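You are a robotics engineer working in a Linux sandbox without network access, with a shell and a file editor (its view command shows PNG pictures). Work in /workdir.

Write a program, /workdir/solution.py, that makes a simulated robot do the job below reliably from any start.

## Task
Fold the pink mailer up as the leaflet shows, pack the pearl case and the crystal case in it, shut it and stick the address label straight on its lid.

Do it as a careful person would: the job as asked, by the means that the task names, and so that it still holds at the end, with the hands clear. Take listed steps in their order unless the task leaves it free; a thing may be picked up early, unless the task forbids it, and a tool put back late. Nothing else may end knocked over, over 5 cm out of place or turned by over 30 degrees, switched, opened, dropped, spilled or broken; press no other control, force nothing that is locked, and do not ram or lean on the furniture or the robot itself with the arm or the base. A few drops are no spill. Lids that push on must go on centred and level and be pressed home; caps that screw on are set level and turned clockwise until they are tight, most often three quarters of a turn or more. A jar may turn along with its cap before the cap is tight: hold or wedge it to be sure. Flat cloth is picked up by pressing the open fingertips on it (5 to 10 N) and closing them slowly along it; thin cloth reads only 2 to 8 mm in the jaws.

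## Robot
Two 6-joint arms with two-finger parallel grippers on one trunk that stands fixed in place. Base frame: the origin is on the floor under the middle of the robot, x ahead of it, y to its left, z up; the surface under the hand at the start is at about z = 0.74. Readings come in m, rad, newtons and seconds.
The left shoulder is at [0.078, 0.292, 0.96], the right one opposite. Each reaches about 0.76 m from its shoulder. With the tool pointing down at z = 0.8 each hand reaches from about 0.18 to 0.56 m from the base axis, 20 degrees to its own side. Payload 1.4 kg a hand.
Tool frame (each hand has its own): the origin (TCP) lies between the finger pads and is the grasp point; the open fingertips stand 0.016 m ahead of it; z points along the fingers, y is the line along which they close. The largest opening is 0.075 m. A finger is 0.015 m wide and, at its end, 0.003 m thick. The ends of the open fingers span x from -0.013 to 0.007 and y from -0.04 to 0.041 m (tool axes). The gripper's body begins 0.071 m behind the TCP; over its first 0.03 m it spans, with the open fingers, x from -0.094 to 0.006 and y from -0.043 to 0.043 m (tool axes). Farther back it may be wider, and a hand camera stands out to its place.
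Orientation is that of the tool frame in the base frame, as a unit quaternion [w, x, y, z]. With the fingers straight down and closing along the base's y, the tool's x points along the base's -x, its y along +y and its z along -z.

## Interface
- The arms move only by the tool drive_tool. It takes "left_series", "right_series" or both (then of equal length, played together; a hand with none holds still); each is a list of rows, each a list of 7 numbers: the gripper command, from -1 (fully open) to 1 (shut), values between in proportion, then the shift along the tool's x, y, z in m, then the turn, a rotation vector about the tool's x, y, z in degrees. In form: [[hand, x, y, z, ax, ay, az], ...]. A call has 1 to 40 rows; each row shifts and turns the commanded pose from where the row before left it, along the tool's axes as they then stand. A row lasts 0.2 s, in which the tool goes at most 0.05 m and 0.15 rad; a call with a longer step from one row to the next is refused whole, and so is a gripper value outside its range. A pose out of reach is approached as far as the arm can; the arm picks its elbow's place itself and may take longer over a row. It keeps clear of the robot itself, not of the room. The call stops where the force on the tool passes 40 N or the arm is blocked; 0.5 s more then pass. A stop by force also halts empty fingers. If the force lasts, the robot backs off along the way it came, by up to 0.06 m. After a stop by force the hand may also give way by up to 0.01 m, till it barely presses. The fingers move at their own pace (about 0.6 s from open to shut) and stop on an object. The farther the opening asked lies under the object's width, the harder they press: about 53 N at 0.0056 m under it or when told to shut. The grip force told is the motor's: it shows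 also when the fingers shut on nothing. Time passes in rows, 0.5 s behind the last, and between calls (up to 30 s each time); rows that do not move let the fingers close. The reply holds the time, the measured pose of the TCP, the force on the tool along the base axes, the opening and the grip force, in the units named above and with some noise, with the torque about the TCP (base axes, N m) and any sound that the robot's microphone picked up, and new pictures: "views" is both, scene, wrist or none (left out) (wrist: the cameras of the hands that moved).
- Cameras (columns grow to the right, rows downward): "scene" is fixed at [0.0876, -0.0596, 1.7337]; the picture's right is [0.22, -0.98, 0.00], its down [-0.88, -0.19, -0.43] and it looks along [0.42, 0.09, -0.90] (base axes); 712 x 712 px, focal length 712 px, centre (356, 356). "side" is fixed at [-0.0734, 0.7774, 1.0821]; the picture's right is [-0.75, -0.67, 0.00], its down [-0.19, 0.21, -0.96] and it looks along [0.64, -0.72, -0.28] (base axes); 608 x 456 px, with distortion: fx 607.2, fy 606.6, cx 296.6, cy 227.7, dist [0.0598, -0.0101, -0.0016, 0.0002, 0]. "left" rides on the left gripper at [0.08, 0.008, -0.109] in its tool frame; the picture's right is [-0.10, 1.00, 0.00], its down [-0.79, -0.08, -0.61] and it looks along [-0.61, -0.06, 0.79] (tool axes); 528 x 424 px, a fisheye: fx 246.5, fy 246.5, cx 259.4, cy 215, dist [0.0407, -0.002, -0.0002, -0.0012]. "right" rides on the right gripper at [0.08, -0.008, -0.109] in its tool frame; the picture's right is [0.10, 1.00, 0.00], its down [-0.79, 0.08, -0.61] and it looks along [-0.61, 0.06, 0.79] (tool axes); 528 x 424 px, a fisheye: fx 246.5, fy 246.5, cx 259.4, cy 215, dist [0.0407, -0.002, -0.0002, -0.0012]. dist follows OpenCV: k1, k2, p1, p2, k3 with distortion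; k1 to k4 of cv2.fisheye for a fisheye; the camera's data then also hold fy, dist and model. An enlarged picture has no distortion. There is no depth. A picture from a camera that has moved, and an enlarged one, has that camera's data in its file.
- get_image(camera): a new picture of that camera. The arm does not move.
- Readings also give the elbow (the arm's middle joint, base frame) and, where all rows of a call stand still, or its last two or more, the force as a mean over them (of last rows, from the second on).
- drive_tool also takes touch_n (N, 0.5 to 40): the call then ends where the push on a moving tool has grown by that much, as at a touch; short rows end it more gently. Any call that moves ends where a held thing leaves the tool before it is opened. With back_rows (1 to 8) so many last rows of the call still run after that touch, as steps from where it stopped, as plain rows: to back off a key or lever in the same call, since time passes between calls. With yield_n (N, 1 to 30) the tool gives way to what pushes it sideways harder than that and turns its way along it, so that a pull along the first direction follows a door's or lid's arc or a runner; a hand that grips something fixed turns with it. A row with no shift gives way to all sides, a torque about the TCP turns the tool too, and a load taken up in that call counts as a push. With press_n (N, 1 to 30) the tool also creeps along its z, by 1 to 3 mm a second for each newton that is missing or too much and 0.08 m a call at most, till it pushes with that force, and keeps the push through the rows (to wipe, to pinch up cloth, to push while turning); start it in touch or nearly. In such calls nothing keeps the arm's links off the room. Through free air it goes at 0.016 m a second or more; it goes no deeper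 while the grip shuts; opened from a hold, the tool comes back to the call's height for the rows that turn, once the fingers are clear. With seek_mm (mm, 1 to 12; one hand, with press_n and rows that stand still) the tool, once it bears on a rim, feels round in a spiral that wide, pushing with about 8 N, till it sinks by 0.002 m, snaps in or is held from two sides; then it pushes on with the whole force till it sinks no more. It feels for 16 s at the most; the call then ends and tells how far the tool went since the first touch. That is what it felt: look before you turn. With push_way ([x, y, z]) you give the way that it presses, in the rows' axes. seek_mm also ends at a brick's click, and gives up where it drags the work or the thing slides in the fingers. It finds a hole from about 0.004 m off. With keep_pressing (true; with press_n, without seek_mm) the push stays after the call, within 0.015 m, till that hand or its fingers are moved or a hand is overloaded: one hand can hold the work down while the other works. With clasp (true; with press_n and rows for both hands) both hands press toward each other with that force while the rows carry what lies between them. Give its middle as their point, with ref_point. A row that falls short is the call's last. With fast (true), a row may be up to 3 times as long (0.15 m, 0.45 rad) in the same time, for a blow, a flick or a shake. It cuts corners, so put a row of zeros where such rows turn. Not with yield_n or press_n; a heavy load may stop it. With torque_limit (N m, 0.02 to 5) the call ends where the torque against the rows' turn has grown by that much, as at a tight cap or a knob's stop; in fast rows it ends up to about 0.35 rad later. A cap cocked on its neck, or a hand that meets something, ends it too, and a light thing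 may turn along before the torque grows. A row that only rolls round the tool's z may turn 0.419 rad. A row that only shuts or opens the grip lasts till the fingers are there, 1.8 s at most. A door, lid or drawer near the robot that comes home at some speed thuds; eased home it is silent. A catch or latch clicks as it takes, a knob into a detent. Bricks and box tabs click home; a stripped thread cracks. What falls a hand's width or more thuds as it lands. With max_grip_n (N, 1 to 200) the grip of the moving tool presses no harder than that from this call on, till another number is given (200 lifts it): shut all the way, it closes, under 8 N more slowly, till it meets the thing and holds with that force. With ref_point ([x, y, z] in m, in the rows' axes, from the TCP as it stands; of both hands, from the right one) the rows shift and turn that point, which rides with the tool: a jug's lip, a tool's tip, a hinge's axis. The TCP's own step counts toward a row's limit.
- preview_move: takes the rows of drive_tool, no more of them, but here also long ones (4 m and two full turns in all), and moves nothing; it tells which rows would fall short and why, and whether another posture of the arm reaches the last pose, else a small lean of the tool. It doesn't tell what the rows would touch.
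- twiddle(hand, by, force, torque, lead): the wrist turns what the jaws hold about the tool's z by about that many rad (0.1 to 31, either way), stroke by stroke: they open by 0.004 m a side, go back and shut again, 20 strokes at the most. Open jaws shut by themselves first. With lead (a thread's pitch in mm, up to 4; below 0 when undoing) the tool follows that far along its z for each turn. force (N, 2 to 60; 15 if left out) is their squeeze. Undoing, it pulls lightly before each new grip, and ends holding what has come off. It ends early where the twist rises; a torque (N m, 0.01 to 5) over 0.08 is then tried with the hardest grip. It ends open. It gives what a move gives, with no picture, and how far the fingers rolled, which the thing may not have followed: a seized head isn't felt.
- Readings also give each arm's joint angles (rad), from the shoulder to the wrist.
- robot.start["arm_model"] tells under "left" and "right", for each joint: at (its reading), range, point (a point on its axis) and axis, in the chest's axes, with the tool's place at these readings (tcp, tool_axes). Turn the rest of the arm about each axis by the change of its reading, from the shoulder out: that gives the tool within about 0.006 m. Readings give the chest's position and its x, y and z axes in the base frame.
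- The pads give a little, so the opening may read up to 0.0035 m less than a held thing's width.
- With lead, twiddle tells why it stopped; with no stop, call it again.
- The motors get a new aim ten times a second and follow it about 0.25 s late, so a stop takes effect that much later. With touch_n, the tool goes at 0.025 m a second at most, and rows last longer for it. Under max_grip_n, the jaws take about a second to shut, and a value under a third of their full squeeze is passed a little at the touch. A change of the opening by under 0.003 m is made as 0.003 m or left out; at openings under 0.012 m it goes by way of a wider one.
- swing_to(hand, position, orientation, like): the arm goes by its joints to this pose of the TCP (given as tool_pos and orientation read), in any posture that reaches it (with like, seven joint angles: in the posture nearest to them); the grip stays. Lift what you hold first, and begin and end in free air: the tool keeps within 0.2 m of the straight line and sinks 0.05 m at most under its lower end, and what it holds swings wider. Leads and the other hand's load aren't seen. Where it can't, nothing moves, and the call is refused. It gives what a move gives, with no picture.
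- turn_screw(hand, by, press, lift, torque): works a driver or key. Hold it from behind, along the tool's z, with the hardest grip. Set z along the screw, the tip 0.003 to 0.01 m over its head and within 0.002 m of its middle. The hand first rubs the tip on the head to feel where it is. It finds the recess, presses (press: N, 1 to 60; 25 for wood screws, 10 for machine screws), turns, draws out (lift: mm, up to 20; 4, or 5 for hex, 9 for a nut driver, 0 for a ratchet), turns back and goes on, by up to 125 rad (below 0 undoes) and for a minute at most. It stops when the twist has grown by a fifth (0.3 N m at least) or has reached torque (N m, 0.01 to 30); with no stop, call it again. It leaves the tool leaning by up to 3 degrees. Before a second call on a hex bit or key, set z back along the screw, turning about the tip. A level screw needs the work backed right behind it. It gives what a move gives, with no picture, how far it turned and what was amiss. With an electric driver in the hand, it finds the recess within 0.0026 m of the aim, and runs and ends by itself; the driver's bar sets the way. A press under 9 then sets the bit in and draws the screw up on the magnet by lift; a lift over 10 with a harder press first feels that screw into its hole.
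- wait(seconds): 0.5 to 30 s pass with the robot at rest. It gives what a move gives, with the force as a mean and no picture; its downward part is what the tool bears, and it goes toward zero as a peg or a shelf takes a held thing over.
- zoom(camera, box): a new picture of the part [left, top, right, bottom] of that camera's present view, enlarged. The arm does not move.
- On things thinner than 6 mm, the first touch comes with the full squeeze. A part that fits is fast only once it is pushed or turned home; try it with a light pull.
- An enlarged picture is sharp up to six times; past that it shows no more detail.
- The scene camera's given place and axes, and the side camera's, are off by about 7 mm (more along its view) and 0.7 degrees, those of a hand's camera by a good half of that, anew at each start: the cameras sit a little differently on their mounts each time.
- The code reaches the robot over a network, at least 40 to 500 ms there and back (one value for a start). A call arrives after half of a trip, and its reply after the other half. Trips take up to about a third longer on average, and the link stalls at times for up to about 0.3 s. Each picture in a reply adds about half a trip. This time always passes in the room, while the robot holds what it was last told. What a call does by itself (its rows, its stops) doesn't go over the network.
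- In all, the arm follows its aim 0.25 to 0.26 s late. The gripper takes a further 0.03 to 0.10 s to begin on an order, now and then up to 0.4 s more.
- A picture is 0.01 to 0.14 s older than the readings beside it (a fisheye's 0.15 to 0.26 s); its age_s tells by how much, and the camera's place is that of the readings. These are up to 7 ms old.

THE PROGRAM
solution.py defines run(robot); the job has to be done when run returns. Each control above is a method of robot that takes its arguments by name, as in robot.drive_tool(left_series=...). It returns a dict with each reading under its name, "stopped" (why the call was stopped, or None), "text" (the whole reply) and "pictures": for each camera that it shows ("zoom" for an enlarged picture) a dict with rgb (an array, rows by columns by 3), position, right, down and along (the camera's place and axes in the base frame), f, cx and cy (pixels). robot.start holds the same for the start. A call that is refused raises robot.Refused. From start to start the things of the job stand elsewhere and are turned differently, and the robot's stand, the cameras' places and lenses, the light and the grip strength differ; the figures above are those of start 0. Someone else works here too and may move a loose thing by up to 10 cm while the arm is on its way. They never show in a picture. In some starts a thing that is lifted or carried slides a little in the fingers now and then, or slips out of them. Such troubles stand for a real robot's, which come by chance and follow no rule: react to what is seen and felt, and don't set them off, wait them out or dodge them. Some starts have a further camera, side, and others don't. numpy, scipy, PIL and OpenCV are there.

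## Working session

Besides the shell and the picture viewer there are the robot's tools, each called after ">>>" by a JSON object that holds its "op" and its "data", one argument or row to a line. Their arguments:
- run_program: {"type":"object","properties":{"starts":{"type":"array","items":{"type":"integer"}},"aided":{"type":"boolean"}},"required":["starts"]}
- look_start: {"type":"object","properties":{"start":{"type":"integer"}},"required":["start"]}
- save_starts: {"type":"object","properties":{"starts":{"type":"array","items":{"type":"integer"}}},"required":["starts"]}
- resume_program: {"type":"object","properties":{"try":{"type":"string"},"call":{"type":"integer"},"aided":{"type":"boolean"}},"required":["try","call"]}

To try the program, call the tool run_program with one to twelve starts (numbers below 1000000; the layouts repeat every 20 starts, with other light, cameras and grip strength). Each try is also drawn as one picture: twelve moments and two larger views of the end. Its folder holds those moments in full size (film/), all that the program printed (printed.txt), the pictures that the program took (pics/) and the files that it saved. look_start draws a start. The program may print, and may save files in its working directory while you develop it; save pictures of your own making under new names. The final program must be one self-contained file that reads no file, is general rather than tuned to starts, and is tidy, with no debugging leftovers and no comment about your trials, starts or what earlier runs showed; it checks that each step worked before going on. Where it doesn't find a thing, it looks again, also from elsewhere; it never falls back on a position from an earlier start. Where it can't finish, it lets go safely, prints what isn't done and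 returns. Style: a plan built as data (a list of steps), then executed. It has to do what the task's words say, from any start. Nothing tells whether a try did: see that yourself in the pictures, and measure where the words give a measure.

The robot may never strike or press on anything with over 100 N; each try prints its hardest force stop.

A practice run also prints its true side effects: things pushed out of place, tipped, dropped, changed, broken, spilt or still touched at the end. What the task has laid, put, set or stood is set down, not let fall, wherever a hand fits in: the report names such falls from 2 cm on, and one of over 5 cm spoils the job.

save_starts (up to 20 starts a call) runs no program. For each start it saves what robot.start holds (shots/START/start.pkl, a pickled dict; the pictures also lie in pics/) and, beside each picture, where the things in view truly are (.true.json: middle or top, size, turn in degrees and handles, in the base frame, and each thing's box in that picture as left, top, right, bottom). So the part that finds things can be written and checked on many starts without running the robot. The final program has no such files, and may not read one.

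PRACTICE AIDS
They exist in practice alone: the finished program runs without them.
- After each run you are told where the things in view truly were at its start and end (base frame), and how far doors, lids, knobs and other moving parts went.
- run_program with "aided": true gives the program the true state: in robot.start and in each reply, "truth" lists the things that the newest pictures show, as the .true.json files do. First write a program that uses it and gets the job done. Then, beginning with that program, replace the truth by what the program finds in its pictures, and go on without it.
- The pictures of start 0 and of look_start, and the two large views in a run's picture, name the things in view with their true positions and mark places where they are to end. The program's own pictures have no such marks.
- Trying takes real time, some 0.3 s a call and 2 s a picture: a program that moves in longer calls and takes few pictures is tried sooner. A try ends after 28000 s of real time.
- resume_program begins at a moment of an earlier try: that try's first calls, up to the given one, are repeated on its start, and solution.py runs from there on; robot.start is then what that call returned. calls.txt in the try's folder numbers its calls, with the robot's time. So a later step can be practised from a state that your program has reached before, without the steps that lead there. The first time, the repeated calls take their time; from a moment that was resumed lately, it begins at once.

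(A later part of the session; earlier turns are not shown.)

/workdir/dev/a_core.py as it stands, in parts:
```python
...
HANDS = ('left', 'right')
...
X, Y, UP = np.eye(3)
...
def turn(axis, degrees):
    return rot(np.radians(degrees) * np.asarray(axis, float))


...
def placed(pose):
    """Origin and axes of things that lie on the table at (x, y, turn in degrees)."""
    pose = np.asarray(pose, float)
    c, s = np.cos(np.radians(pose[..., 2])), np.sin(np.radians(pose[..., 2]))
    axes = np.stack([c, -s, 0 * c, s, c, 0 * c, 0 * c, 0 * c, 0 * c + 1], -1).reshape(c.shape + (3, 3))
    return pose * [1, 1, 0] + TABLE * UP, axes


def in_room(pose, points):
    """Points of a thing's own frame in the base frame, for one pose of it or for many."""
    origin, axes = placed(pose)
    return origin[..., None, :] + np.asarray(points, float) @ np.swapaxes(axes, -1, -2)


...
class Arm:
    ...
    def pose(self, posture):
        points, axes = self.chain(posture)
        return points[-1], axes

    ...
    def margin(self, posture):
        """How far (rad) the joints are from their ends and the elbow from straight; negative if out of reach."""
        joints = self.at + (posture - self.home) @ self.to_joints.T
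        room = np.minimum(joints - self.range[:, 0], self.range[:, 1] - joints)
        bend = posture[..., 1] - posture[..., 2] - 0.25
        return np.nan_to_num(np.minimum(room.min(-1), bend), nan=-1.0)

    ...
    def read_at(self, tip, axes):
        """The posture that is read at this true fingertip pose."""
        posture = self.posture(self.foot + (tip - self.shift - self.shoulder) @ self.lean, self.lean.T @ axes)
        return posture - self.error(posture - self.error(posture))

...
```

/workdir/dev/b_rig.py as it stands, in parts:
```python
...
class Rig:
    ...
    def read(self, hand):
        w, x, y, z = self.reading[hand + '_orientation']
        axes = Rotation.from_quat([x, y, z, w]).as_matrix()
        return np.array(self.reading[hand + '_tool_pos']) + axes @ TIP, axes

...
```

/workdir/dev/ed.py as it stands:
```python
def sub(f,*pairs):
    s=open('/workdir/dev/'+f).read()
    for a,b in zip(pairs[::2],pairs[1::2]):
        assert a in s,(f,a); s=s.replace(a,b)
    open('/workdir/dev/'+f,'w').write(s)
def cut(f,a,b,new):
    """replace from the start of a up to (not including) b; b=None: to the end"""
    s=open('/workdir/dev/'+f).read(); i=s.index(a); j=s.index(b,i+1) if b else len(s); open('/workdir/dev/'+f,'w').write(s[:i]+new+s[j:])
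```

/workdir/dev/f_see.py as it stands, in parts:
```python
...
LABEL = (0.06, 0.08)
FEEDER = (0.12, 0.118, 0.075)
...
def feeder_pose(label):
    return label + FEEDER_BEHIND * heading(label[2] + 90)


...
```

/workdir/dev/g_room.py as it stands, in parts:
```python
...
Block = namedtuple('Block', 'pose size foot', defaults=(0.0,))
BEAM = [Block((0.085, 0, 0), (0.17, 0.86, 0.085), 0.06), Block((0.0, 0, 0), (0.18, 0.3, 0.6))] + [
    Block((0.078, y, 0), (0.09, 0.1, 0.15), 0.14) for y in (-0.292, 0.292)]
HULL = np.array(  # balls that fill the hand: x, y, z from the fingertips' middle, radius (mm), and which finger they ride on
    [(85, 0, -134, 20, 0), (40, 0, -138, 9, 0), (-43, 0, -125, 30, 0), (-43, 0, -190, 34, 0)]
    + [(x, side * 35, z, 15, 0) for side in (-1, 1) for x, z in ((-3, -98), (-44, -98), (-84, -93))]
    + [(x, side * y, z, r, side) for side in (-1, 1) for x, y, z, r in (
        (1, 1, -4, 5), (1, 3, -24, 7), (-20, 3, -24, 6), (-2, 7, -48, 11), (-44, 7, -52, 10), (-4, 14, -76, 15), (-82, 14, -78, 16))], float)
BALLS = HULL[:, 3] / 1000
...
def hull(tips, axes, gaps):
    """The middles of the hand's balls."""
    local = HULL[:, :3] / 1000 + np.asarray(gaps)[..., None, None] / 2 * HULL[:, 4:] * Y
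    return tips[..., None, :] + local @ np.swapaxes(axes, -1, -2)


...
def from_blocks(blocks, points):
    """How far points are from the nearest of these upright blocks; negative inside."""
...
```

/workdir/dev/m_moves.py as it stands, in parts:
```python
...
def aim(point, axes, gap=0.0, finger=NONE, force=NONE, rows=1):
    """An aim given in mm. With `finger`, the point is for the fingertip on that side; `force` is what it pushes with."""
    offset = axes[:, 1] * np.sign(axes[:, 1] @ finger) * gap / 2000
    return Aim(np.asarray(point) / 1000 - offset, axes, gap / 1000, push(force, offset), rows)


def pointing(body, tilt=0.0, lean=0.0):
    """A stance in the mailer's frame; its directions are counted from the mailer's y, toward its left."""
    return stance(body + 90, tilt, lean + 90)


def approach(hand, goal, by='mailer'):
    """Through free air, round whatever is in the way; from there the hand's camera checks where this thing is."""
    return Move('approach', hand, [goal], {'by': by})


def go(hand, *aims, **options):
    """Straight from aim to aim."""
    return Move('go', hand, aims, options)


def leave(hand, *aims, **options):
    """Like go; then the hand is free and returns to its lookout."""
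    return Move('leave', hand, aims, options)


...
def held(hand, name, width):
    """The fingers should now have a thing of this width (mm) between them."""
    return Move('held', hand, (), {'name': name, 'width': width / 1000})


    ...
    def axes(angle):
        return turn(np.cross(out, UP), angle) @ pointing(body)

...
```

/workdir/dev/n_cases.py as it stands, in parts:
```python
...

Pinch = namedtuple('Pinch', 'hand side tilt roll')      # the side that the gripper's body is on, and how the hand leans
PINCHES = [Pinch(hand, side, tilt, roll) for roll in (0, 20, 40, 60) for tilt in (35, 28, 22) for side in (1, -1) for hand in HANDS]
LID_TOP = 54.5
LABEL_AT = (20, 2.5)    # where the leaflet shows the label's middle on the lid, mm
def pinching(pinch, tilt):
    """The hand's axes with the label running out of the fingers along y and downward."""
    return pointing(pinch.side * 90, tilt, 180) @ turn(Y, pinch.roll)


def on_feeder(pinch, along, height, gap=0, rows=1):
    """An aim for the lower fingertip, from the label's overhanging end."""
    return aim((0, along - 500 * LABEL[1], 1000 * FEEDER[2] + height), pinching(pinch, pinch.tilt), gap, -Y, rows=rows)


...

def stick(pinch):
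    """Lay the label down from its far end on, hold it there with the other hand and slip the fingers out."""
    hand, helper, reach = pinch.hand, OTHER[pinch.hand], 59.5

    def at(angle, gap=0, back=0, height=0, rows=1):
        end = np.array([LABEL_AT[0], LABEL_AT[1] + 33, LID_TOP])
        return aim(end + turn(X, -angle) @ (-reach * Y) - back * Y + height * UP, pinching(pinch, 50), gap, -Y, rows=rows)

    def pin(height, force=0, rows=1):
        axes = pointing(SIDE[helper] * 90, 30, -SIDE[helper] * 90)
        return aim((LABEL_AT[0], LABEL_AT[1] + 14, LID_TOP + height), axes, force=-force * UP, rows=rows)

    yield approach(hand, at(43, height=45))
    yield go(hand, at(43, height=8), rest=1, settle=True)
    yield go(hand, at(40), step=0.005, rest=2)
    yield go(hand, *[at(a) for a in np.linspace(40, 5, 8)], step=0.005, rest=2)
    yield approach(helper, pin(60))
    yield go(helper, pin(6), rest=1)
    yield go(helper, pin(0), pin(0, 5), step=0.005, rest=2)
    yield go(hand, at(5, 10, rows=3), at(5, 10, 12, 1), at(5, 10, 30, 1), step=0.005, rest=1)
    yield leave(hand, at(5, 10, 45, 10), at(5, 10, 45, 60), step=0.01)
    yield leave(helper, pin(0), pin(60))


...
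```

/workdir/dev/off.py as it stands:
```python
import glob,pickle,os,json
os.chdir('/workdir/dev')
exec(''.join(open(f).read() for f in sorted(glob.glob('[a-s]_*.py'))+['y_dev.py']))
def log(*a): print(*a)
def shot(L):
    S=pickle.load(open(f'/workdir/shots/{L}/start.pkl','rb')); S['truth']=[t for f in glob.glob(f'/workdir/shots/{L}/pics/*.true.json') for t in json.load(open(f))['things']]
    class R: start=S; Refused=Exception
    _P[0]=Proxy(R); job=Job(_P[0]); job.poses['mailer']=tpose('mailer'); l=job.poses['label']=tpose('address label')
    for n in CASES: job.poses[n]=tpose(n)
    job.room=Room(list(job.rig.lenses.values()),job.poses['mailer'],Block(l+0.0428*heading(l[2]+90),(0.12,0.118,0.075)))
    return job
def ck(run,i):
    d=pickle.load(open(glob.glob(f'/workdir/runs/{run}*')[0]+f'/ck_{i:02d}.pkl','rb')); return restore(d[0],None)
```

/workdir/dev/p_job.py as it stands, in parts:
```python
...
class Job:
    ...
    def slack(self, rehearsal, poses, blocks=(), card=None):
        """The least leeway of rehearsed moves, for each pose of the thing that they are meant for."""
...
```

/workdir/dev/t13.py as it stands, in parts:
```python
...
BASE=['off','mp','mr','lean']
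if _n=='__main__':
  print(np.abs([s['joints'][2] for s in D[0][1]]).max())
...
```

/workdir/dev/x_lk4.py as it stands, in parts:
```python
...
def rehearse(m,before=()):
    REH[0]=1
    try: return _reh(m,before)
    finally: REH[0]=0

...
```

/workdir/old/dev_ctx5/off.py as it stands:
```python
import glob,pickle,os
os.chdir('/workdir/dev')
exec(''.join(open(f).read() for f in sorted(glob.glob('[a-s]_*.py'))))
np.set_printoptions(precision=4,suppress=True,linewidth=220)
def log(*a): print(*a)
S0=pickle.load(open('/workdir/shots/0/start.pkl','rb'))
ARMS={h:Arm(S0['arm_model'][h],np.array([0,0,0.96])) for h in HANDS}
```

View /workdir/view/m.png

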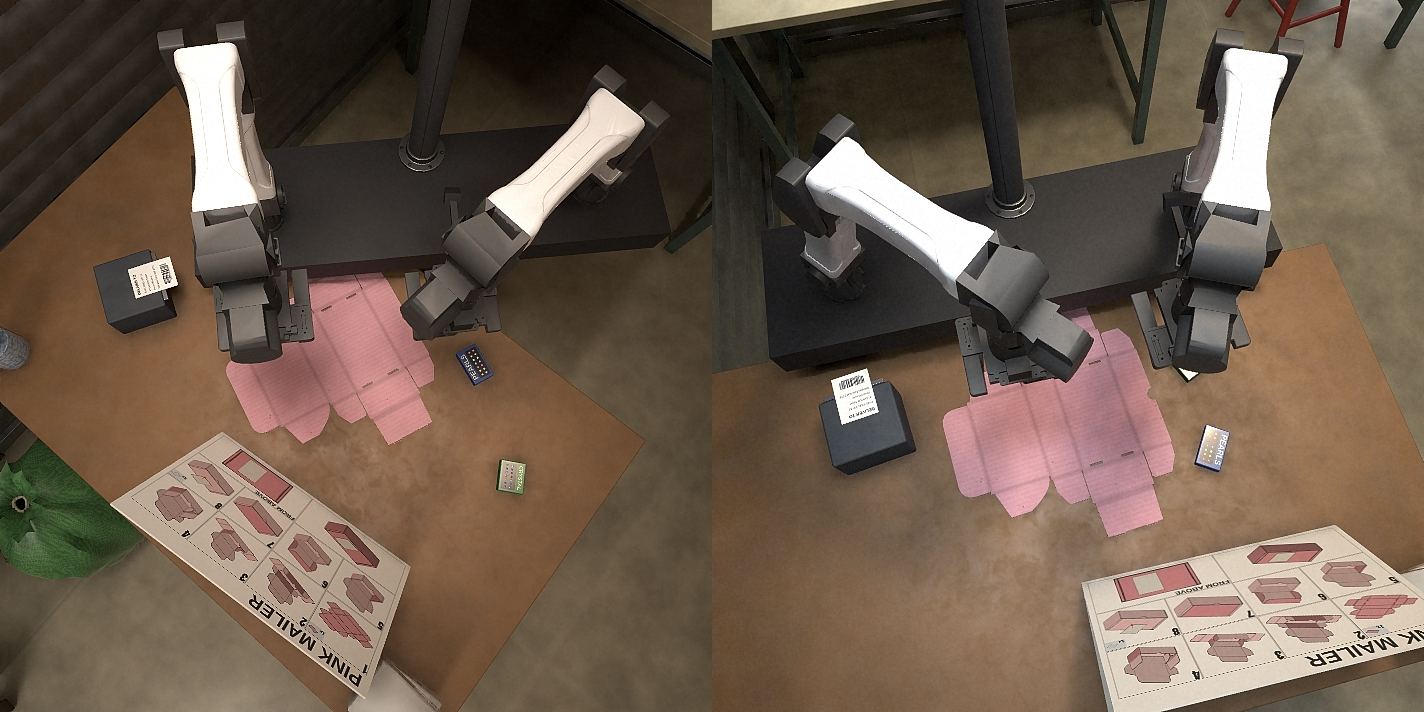

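```bash
cd /workdir/dev; cat > t23.py <<'E'
exec(open('off.py').read())
for L in (2,4,10,11,9,12,17):
    job=shot(L); job.room.open[:]=1; job.room.top[:]=1; job.room.feeder=Block(feeder_pose(job.poses['label']), np.subtract(FEEDER, 0.014)); p=job.poses['label']
    arm=job.rig.arms['right']; print('layout',L)
    for side in (1,-1):
      for roll in (0,20,40):
        out=[]
        for tilt in (35,28,22,16,12,8,0):
            ax=pointing(side*90,tilt,180)@turn(Y,roll)
            st=[(-3,20,75),(-3,-12,75),(7,-6,75),(12,0,40),(15,2,0),(35,90,0)]
            A=[aim((0,a-40,75+h),ax,g,-Y) for a,h,g in st]
            T=in_room(p,np.array([a.tip for a in A])); R=placed(p)[1]@np.array([a.axes for a in A]); G=np.array([a.gap for a in A])
            P=arm.read_at(T,R); balls=hull(T,R,G); beam=(np.fmin(from_blocks(BEAM,balls),from_blocks(BEAM[:1],hull(*arm.pose(P),G)))-BALLS).min()
            fd=(from_blocks([Block(feeder_pose(p),FEEDER)],balls)-BALLS)[:,HULL[:,2]<-30].min()
            out.append(f'{tilt}: m{arm.margin(P).min():5.2f} b{beam*1000:3.0f} f{fd*1000:3.0f}')
        print(f'  side {side:2d} roll {roll:2d} |',' | '.join(out))
E
python3 t23.py
```

```text
layout 2
  side  1 roll  0 | 35: m 0.06 b-23 f 44 | 28: m 0.17 b-13 f 43 | 22: m 0.26 b -6 f 42 | 16: m 0.35 b  1 f 41 | 12: m 0.42 b  6 f 41 | 8: m 0.48 b 11 f 36 | 0: m 0.44 b 21 f 25
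  side  1 roll 20 | 35: m 0.29 b-28 f 31 | 28: m 0.36 b-19 f 30 | 22: m 0.43 b-12 f 29 | 16: m 0.50 b -5 f 28 | 12: m 0.54 b  1 f 28 | 8: m 0.49 b  5 f 23 | 0: m 0.38 b 14 f 12
  side  1 roll 40 | 35: m 0.59 b-17 f 10 | 28: m 0.53 b-14 f  9 | 22: m 0.47 b -9 f  8 | 16: m 0.41 b -4 f  7 | 12: m 0.37 b -1 f  7 | 8: m 0.33 b  3 f  3 | 0: m 0.25 b 10 f -3
  side -1 roll  0 | 35: m-0.00 b-23 f 44 | 28: m 0.11 b-13 f 43 | 22: m 0.21 b -5 f 42 | 16: m 0.31 b  3 f 41 | 12: m 0.37 b  8 f 41 | 8: m 0.44 b 13 f 36 | 0: m 0.44 b 23 f 25
  side -1 roll 20 | 35: m 0.13 b-17 f 31 | 28: m 0.22 b-10 f 30 | 22: m 0.30 b -3 f 29 | 16: m 0.38 b  7 f 28 | 12: m 0.44 b 14 f 28 | 8: m 0.49 b 20 f 23 | 0: m 0.44 b 29 f 12
  side -1 roll 40 | 35: m 0.41 b  0 f 10 | 28: m 0.46 b  5 f  9 | 22: m 0.51 b 10 f  8 | 16: m 0.56 b 16 f  7 | 12: m 0.51 b 21 f  7 | 8: m 0.46 b 25 f  3 | 0: m 0.37 b 34 f -3
layout 4
  side  1 roll  0 | 35: m-0.05 b-54 f 44 | 28: m 0.01 b-36 f 43 | 22: m 0.08 b-31 f 42 | 16: m 0.15 b-27 f 41 | 12: m 0.20 b-25 f 41 | 8: m 0.26 b-22 f 36 | 0: m 0.37 b-12 f 25
  side  1 roll 20 | 35: m-0.01 b-45 f 31 | 28: m 0.06 b-41 f 30 | 22: m 0.12 b-37 f 29 | 16: m 0.19 b-33 f 28 | 12: m 0.23 b-29 f 28 | 8: m 0.28 b-26 f 23 | 0: m 0.38 b-18 f 12
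  side  1 roll 40 | 35: m 0.25 b-43 f 10 | 28: m 0.28 b-35 f  9 | 22: m 0.31 b-32 f  8 | 16: m 0.35 b-29 f  7 | 12: m 0.38 b-26 f  7 | 8: m 0.41 b-23 f  3 | 0: m 0.36 b-21 f -3
  side -1 roll  0 | 35: m 0.05 b-41 f 44 | 28: m 0.11 b-34 f 43 | 22: m 0.18 b-28 f 42 | 16: m 0.24 b-21 f 41 | 12: m 0.29 b-16 f 41 | 8: m 0.34 b-11 f 36 | 0: m 0.40 b -1 f 25
  side -1 roll 20 | 35: m 0.31 b-36 f 31 | 28: m 0.34 b-29 f 30 | 22: m 0.38 b-23 f 29 | 16: m 0.43 b-17 f 28 | 12: m 0.43 b-12 f 28 | 8: m 0.40 b -8 f 23 | 0: m 0.33 b  2 f 12
  side -1 roll 40 | 35: m 0.38 b-33 f 10 | 28: m 0.36 b-28 f  9 | 22: m 0.33 b-22 f  8 | 16: m 0.31 b-16 f  7 | 12: m 0.28 b-12 f  7 | 8: m 0.26 b -7 f  3 | 0: m 0.21 b  4 f -3
layout 10
  side  1 roll  0 | 35: m-0.50 b-18 f 44 | 28: m-0.41 b-11 f 43 | 22: m-0.34 b -3 f 42 | 16: m-0.28 b  7 f 41 | 12: m-0.24 b 14 f 41 | 8: m-0.20 b 19 f 36 | 0: m-0.12 b 29 f 25
  side  1 roll 20 | 35: m-0.12 b -8 f 31 | 28: m-0.02 b -3 f 30 | 22: m 0.03 b  1 f 29 | 16: m 0.06 b  5 f 28 | 12: m 0.08 b  8 f 28 | 8: m 0.09 b 12 f 23 | 0: m 0.13 b 19 f 12
  side  1 roll 40 | 35: m-0.18 b -5 f 10 | 28: m-0.09 b  2 f  9 | 22: m-0.02 b  8 f  8 | 16: m 0.06 b 11 f  7 | 12: m 0.11 b 12 f  7 | 8: m 0.17 b 13 f  3 | 0: m 0.27 b 14 f -3
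  side -1 roll  0 | 35: m 0.47 b  5 f 44 | 28: m 0.52 b 12 f 43 | 22: m 0.57 b 21 f 42 | 16: m 0.62 b 31 f 41 | 12: m 0.59 b 38 f 41 | 8: m 0.54 b 45 f 36 | 0: m 0.45 b 55 f 25
  side -1 roll 20 | 35: m 0.49 b 33 f 31 | 28: m 0.45 b 37 f 30 | 22: m 0.41 b 41 f 29 | 16: m 0.36 b 47 f 28 | 12: m 0.33 b 51 f 28 | 8: m 0.29 b 55 f 23 | 0: m 0.21 b 63 f 12
  side -1 roll 40 | 35: m 0.11 b 48 f 10 | 28: m 0.10 b 59 f  9 | 22: m 0.08 b 62 f  8 | 16: m 0.06 b 65 f  7 | 12: m 0.04 b 67 f  7 | 8: m 0.01 b 70 f  3 | 0: m-0.04 b 74 f -3
layout 11
  side  1 roll  0 | 35: m 0.09 b 31 f 44 | 28: m 0.21 b 38 f 43 | 22: m 0.32 b 45 f 42 | 16: m 0.42 b 54 f 41 | 12: m 0.45 b 60 f 41 | 8: m 0.45 b 67 f 36 | 0: m 0.45 b 79 f 25
  side  1 roll 20 | 35: m 0.16 b 39 f 31 | 28: m 0.26 b 47 f 30 | 22: m 0.36 b 52 f 29 | 16: m 0.45 b 57 f 28 | 12: m 0.51 b 60 f 28 | 8: m 0.58 b 63 f 23 | 0: m 0.49 b 71 f 12
  side  1 roll 40 | 35: m 0.39 b 19 f 10 | 28: m 0.46 b 33 f  9 | 22: m 0.53 b 45 f  8 | 16: m 0.59 b 57 f  7 | 12: m 0.63 b 64 f  7 | 8: m 0.57 b 65 f  3 | 0: m 0.45 b 67 f -3
  side -1 roll  0 | 35: m 0.21 b 46 f 44 | 28: m 0.32 b 54 f 43 | 22: m 0.42 b 62 f 42 | 16: m 0.51 b 71 f 41 | 12: m 0.58 b 78 f 41 | 8: m 0.59 b 85 f 36 | 0: m 0.44 b 98 f 25
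  side -1 roll 20 | 35: m 0.46 b 56 f 31 | 28: m 0.54 b 63 f 30 | 22: m 0.62 b 70 f 29 | 16: m 0.60 b 79 f 28 | 12: m 0.53 b 85 f 28 | 8: m 0.47 b 91 f 23 | 0: m 0.35 b103 f 12
  side -1 roll 40 | 35: m 0.58 b 65 f 10 | 28: m 0.50 b 77 f  9 | 22: m 0.44 b 82 f  8 | 16: m 0.37 b 88 f  7 | 12: m 0.32 b 93 f  7 | 8: m 0.28 b 97 f  3 | 0: m 0.18 b107 f -3
layout 9
  side  1 roll  0 | 35: m 0.03 b 19 f 44 | 28: m 0.16 b 27 f 43 | 22: m 0.26 b 36 f 42 | 16: m 0.36 b 46 f 41 | 12: m 0.43 b 52 f 41 | 8: m 0.50 b 59 f 36 | 0: m 0.45 b 71 f 25
  side  1 roll 20 | 35: m 0.13 b 23 f 31 | 28: m 0.23 b 30 f 30 | 22: m 0.32 b 37 f 29 | 16: m 0.41 b 46 f 28 | 12: m 0.47 b 52 f 28 | 8: m 0.53 b 58 f 23 | 0: m 0.46 b 68 f 12
  side  1 roll 40 | 35: m 0.39 b 24 f 10 | 28: m 0.46 b 37 f  9 | 22: m 0.51 b 43 f  8 | 16: m 0.57 b 49 f  7 | 12: m 0.57 b 53 f  7 | 8: m 0.52 b 58 f  3 | 0: m 0.41 b 67 f -3
  side -1 roll  0 | 35: m 0.13 b 19 f 44 | 28: m 0.24 b 27 f 43 | 22: m 0.33 b 36 f 42 | 16: m 0.43 b 46 f 41 | 12: m 0.49 b 52 f 41 | 8: m 0.56 b 59 f 36 | 0: m 0.45 b 71 f 25
  side -1 roll 20 | 35: m 0.37 b 22 f 31 | 28: m 0.45 b 30 f 30 | 22: m 0.52 b 37 f 29 | 16: m 0.60 b 46 f 28 | 12: m 0.54 b 52 f 28 | 8: m 0.49 b 58 f 23 | 0: m 0.37 b 69 f 12
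  side -1 roll 40 | 35: m 0.59 b 32 f 10 | 28: m 0.52 b 37 f  9 | 22: m 0.46 b 43 f  8 | 16: m 0.40 b 49 f  7 | 12: m 0.36 b 53 f  7 | 8: m 0.31 b 58 f  3 | 0: m 0.22 b 68 f -3
layout 12
  side  1 roll  0 | 35: m-0.36 b 51 f 44 | 28: m-0.31 b 57 f 43 | 22: m-0.28 b 64 f 42 | 16: m-0.24 b 71 f 41 | 12: m-0.21 b 77 f 41 | 8: m-0.18 b 83 f 36 | 0: m-0.13 b 94 f 25
  side  1 roll 20 | 35: m-0.02 b 46 f 31 | 28: m-0.02 b 58 f 30 | 22: m-0.01 b 62 f 29 | 16: m 0.00 b 66 f 28 | 12: m 0.01 b 69 f 28 | 8: m 0.03 b 72 f 23 | 0: m 0.05 b 79 f 12
  side  1 roll 40 | 35: m 0.02 b 18 f 10 | 28: m 0.10 b 31 f  9 | 22: m 0.16 b 42 f  8 | 16: m 0.20 b 53 f  7 | 12: m 0.20 b 60 f  7 | 8: m 0.20 b 67 f  3 | 0: m 0.21 b 72 f -3
  side -1 roll  0 | 35: m 0.65 b 61 f 44 | 28: m 0.72 b 76 f 43 | 22: m 0.74 b 89 f 42 | 16: m 0.65 b101 f 41 | 12: m 0.59 b109 f 41 | 8: m 0.53 b117 f 36 | 0: m 0.40 b132 f 25
  side -1 roll 20 | 35: m 0.51 b 83 f 31 | 28: m 0.45 b100 f 30 | 22: m 0.39 b114 f 29 | 16: m 0.32 b128 f 28 | 12: m 0.28 b134 f 28 | 8: m 0.23 b140 f 23 | 0: m 0.12 b148 f 12
  side -1 roll 40 | 35: m 0.05 b105 f 10 | 28: m 0.02 b123 f  9 | 22: m-0.01 b137 f  8 | 16: m-0.05 b146 f  7 | 12: m-0.08 b149 f  7 | 8: m-0.12 b152 f  3 | 0: m-0.19 b156 f -3
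layout 17
  side  1 roll  0 | 35: m 0.25 b 83 f 44 | 28: m 0.38 b 94 f 43 | 22: m 0.44 b101 f 42 | 16: m 0.44 b110 f 41 | 12: m 0.44 b116 f 41 | 8: m 0.44 b122 f 36 | 0: m 0.43 b135 f 25
  side  1 roll 20 | 35: m 0.31 b 76 f 31 | 28: m 0.42 b 96 f 30 | 22: m 0.52 b105 f 29 | 16: m 0.62 b113 f 28 | 12: m 0.66 b119 f 28 | 8: m 0.64 b123 f 23 | 0: m 0.47 b131 f 12
  side  1 roll 40 | 35: m 0.52 b 80 f 10 | 28: m 0.60 b 94 f  9 | 22: m 0.68 b106 f  8 | 16: m 0.74 b115 f  7 | 12: m 0.66 b119 f  7 | 8: m 0.59 b124 f  3 | 0: m 0.44 b129 f -3
  side -1 roll  0 | 35: m 0.36 b 87 f 44 | 28: m 0.48 b 98 f 43 | 22: m 0.58 b106 f 42 | 16: m 0.69 b115 f 41 | 12: m 0.67 b121 f 41 | 8: m 0.58 b128 f 36 | 0: m 0.42 b142 f 25
  side -1 roll 20 | 35: m 0.60 b 90 f 31 | 28: m 0.69 b103 f 30 | 22: m 0.73 b110 f 29 | 16: m 0.61 b118 f 28 | 12: m 0.53 b124 f 28 | 8: m 0.46 b130 f 23 | 0: m 0.31 b143 f 12
  side -1 roll 40 | 35: m 0.64 b 98 f 10 | 28: m 0.54 b112 f  9 | 22: m 0.45 b118 f  8 | 16: m 0.37 b124 f  7 | 12: m 0.31 b128 f  7 | 8: m 0.25 b133 f  3 | 0: m 0.13 b143 f -3
```

```bash
cd /workdir/dev; python3 - <<'E'
import sys; sys.path.insert(0,'/workdir/dev')
from ed import *
cut('n_cases.py',"Pinch = namedtuple",'LID_TOP = 54.5','''Pinch = namedtuple('Pinch', 'hand side swing tilt roll')    # the side of the gripper's body, how far round from the label's end the hand begins, how it leans
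PINCHES = [Pinch(hand, side, swing, tilt, roll) for swing, tilt, roll in ((0, 35, 0), (0, 35, 20), (0, 28, 0), (0, 28, 20), (75, 8, 0), (90, 4, 0))
           for side in (1, -1) for hand in HANDS]
''')
cut('n_cases.py','def on_feeder(','def stick(','''def on_feeder(pinch, along, height, gap=0, aside=0, swing=0, tilt=None, rows=1):
    """An aim for the lower fingertip, from the label's overhanging end."""
    spin = turn(UP, -pinch.side * swing)
    point = (-pinch.side * aside, along - 500 * LABEL[1], 1000 * FEEDER[2] + height)
    return aim(point, spin @ pinching(pinch, tilt or pinch.tilt), gap, spin @ -Y, rows=rows)


def peel(pinch):
    """Scoop up the end that overhangs the feeder, from ahead or from its side, and draw the label off."""
    def at(*how, **more):
        return on_feeder(pinch, *how, **more)

    def scooping(t):
        return at(8 + 7 * t, -12 + 14 * t, (17 - 14 * t) / np.sin(np.radians(pinch.tilt)), rows=2)

    def sideways(along, height, aside, share=1, tilt=35):
        return at(along, height, 66, aside, share * pinch.swing, tilt, 2)

    def slowly(*aims, **options):
        return go(pinch.hand, *aims, step=0.005, swing=0.08, rest=2, **options)

    if pinch.swing:
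        yield approach(pinch.hand, sideways(9, 40, 50), 'label')
        yield go(pinch.hand, sideways(9, -12, 45), rest=1, settle=True)
        yield slowly(sideways(9, -12, 24))
        yield slowly(sideways(10, -4, 18), sideways(12, 2, 14))
        yield slowly(sideways(13, 3, 10, 0.7, 22), sideways(14, 4, 6, 0.4, 12))
        yield slowly(at(17, 4, 60))
        yield slowly(at(17, 4, 20, rows=3), at(17, 4, rows=2), max_grip_n=30)
    else:
        yield approach(pinch.hand, at(-25, 30, 30), 'label')
        yield go(pinch.hand, scooping(0)._replace(tip=scooping(0).tip - 0.016 * Y), rest=1, settle=True)
        yield slowly(scooping(0))
        yield slowly(*map(scooping, (0.15, 0.3, 0.45, 0.6)))
        yield slowly(scooping(0.8), at(15, 2, rows=2), max_grip_n=30)
    yield held(pinch.hand, 'label', 0)
    yield slowly(at(20, 15), at(28, 35), at(35, 60), at(35, 90))


def put_back(pinch):
    stages = [(35, 90), (35, 60), (28, 35), (20, 15), (17, 4), (17, 4, 10), (17, 4, 10), (15, 40, 10)]
    yield approach(pinch.hand, on_feeder(pinch, *stages[0]), None)
    yield leave(pinch.hand, *[on_feeder(pinch, *stage) for stage in stages], step=0.005)


''')
E
cat > t24.py <<'E'
exec(open('off.py').read())
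import sys
for L in map(int,sys.argv[1:]) if sys.argv[1:] else range(20):
    job=shot(L); job.room.open[:]=1; job.room.top[:]=1; job.room.feeder=Block(feeder_pose(job.poses['label']), np.subtract(FEEDER, 0.014)); p=job.poses['label']
    out=[]
    for pinch in PINCHES:
        if pinch.hand=='right': out.append(f'{job.slack(rehearse(peel(pinch)),p[None])[0]*1000:4.0f}'+(' |' if pinch.side<0 else ''))
    print(f'{L:2d}',*out)
E
python3 t24.py
```

```text
 0   13  -23 |   13   13 |   13  -22 |   13   13 | -260   -2 | -260    1 |
 1   13   13 |   13   13 |   13   13 |   13   13 |   10 -260 |    9 -260 |
 2  -33  -33 |  -39  -33 |  -23  -23 |  -30  -22 |    9   10 |    9    9 |
 3   13   13 |   13   13 |   13   13 |   13   13 | -260   10 | -260    9 |
 4  -70  -48 |  -61  -52 |  -49  -41 |  -53  -40 |  -41  -16 |  -31  -19 |
 5   13   13 |   13   13 |   13   13 |   13   13 |   10   10 |    9    9 |
 6   13    9 |   13   13 |   13    8 |   13   13 | -260   10 | -260    9 |
 7 -150   13 |  -83   13 | -142   13 |  -87    9 | -100 -260 |  -95 -260 |
 8    7   13 |   13   13 |    6   13 |   13   13 |   10 -260 |    9 -260 |
 9  -12    3 |    2    2 |   11   13 |   11   11 |   10   10 |    9    9 |
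10 -191   -8 |  -58   13 | -157    1 |  -42   13 |  -58   10 |  -49    7 |
11    0   13 |   12   13 |   13   13 |   13   13 |   10   10 |    9    9 |
12 -132   13 |  -39   13 | -116   13 |  -35   13 |  -55   -1 |  -48  -28 |
13  -64   13 |  -18  -46 |  -64   13 |  -22 -260 |  -43 -260 |  -40 -260 |
14   13   13 |   13   13 |   13   13 |   13   13 |   10   10 |    9    9 |
15   -3   13 |   13   13 |   -4   13 |   13   13 |    9 -260 |    9 -260 |
16   13   13 |   13   13 |   13   13 |   13   13 |   10   10 |    9    9 |
17   13   13 |   13   13 |   13   13 |   13   13 |   10   10 |    9    9 |
18   13   -5 |   13   13 |   13   -4 |   13   13 | -260   10 | -260    9 |
19   13   13 |   13   13 |   13   13 |   13   13 |   10   10 |    9    9 |
```

```bash
cd /workdir/dev; cat > t25.py <<'E'
exec(open('off.py').read())
import sys
job=shot(4); job.room.open[:]=1; job.room.top[:]=1; job.room.feeder=Block(feeder_pose(job.poses['label']), np.subtract(FEEDER, 0.014)); p=job.poses['label']
arm=job.rig.arms['right']
def show(a):
    T=in_room(p,a.tip[None]); R=placed(p)[1]@a.axes[None]; G=np.array([a.gap]); P=arm.read_at(T,R); b=hull(T,R,G)
    d=(np.fmin(from_blocks(BEAM,b),from_blocks(BEAM[:1],hull(*arm.pose(P),G)))-BALLS)[0]; f=(from_blocks([Block(feeder_pose(p),FEEDER)],b)-BALLS)[0]
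    return f'm{arm.margin(P)[0]:5.2f} b{d.min()*1000:3.0f}@{HULL[d.argmin(),[0,2]].astype(int)} f{f[HULL[:,2]<-10].min()*1000:3.0f}'
if __name__=='__main__':
  for pinch in (Pinch('right',-1,75,8,0),Pinch('right',-1,90,4,0)):
    print(pinch)
    for m in peel(pinch):
        for a in m.aims: print('  ',(a.tip*1000).round(),show(a))
E
python3 t25.py
```

```text
Pinch(hand='right', side=-1, swing=75, tilt=8, roll=0)
   [ 24. -24. 134.] m 0.38 b 32@[ -2 -48] f 53
   [ 19. -24.  82.] m 0.62 b 24@[ -3 -98] f  2
   [ -2. -24.  82.] m 0.66 b 21@[ -3 -98] f -0
   [ -8. -23.  90.] m 0.64 b 17@[  85 -134] f  8
   [-12. -21.  96.] m 0.62 b 13@[  85 -134] f 14
   [-14.  -8.  90.] m 0.51 b-11@[  85 -134] f 18
   [-10.   2.  86.] m 0.48 b 10@[ -4 -76] f 22
   [-0.  7. 83.] m 0.44 b 10@[ -4 -76] f 23
   [ -0. -13.  80.] m 0.38 b 10@[ -4 -76] f 23
   [  0. -23.  79.] m 0.35 b  9@[-84 -93] f 22
   [  0. -20.  90.] m 0.39 b 18@[ -4 -76] f 32
   [  0. -12. 110.] m 0.47 b 36@[ -2 -48] f 51
   [  0.  -5. 135.] m 0.56 b 50@[ -3 -98] f 76
   [  0.  -5. 165.] m 0.48 b 50@[ -3 -98] f106
Pinch(hand='right', side=-1, swing=90, tilt=4, roll=0)
   [ 23. -31. 134.] m 0.29 b 35@[ 1 -4] f 52
   [ 18. -31.  82.] m 0.52 b 27@[  85 -134] f  0
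   [ -3. -31.  82.] m 0.57 b 27@[  85 -134] f -0
   [ -9. -30.  90.] m 0.54 b 28@[  1 -24] f  8
   [-13. -28.  96.] m 0.53 b 30@[  1 -24] f 14
   [-17. -13.  90.] m 0.55 b-14@[  85 -134] f 18
   [-13.   0.  86.] m 0.49 b 12@[ -4 -76] f 21
   [-0.  7. 81.] m 0.49 b 16@[ -4 -76] f 23
   [ -0. -13.  80.] m 0.43 b 16@[ -4 -76] f 23
   [  0. -23.  79.] m 0.40 b 15@[-84 -93] f 22
   [  0. -20.  90.] m 0.44 b 23@[ -4 -76] f 32
   [  0. -12. 110.] m 0.52 b 40@[ -2 -48] f 52
   [  0.  -5. 135.] m 0.58 b 56@[  1 -24] f 77
   [  0.  -5. 165.] m 0.44 b 57@[ -3 -98] f107
```

```bash
cd /workdir/dev; ls; wc -l [a-s]_*.py; cat bld; cat x_lock.py | tail -20
```

```text
a_core.py
aims.pkl
ap
attic
b_rig.py
beam.pkl
bld
c_flat.py
clr.py
d_cal.py
dry
dryall
e_card.py
ed.py
exp1.py
f_see.py
fl.py
g_room.py
lg
lk.py
lk2.py
looks.py
m_moves.py
mont
n_cases.py
off.py
p_job.py
seg
sm
snap
snaps
t1.py
t10.py
t11.py
t12.py
t13.py
t14.py
t15.py
t16.py
t17.py
t18.py
t19.py
t2.py
t20.py
t21.py
t22.py
t23.py
t24.py
t25.py
t3.py
t4.py
t5.py
t6.py
t7.py
t8.py
t9.py
t_bm.py
t_fd.py
t_tr.py
t_v.py
x_cal2.py
x_exp.py
x_f1.py
x_flip.py
x_lk2.py
x_lk3.py
x_lk4.py
x_lock.py
x_truth.py
y_dev.py
   260 a_core.py
   189 b_rig.py
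   123 c_flat.py
   129 d_cal.py
    66 e_card.py
   400 f_see.py
    75 g_room.py
   420 m_moves.py
   130 n_cases.py
   621 p_job.py
  2413 total
#!/usr/bin/env python3
"""bld [-r RUN STEP] [-s STOP] extra.py ... : build dev solution from parts ([a-x]_*.py) + extras; prints the resume call"""
import sys,glob,os,pickle,base64,zlib,py_compile,re
os.chdir('/workdir/dev'); a=sys.argv[1:]; res='None'; stop=99
while a and a[0] in('-r','-s'):
    if a[0]=='-r':
        run=glob.glob('/workdir/runs/'+a[1]+'*')[0]; raw=open(f'{run}/ck_{int(a[2]):02d}.pkl','rb').read(); res=repr(base64.b64encode(zlib.compress(raw)).decode())
        print('resume: try',os.path.basename(run),'call',pickle.loads(raw)[2]); a=a[3:]
    else: stop=int(a[1]); a=a[2:]
parts=[f for f in sorted(glob.glob('[a-s]_*.py'))]
src=''.join(open(f).read() for f in parts+['y_dev.py']+a)+f'\nSTOP={stop}\nRESUME={res}\n'
compile(src,'solution.py','exec'); open('/workdir/solution.py','w').write(src); print('built',len(src))

_both=both
def both(job,tag=''):
    A=tang(0); s='left' if STEP[0]==13 else 'right'
    if STEP[0] not in (13,14) or A.get(s+' outer',0)<80: return _both(job,tag)
    o,a=placed(job.poses['mailer']); m=_P[0].T['mailer']; f=lambda v,n=0:','.join(f'{x:.{n}f}' for x in v)
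    p,R=job.rig.where(s)
    log('   .',f"{f(a.T@(p-o)*1000,1)} e {f(a.T@(p-job.rig.aim[s].tip)*1000,1)} r {f(np.degrees(a.T@rotvec(R@job.rig.aim[s].axes.T)),1)} F {f(a.T@job.rig.force(s))} g{job.rig.gap(s)*1000:.1f}/{job.rig.reading[s+'_grasp_force']:.0f} box {f(a.T@(np.array(m['centre'])-o)*1000,1)} {wrap(m['yaw']-job.poses['mailer'][2]):.1f}",
        f"o {A[s+' outer']:.1f} t {A[s+' top']:.1f} i {A[s+' inner']:.1f} sum {A[s+' top']+A[s+' inner']:.1f} ears {A[s+' front ear']:.1f} {A[s+' back ear']:.1f} f {A['front']:.1f} b {A['back']:.1f}")
TRIES=1
```

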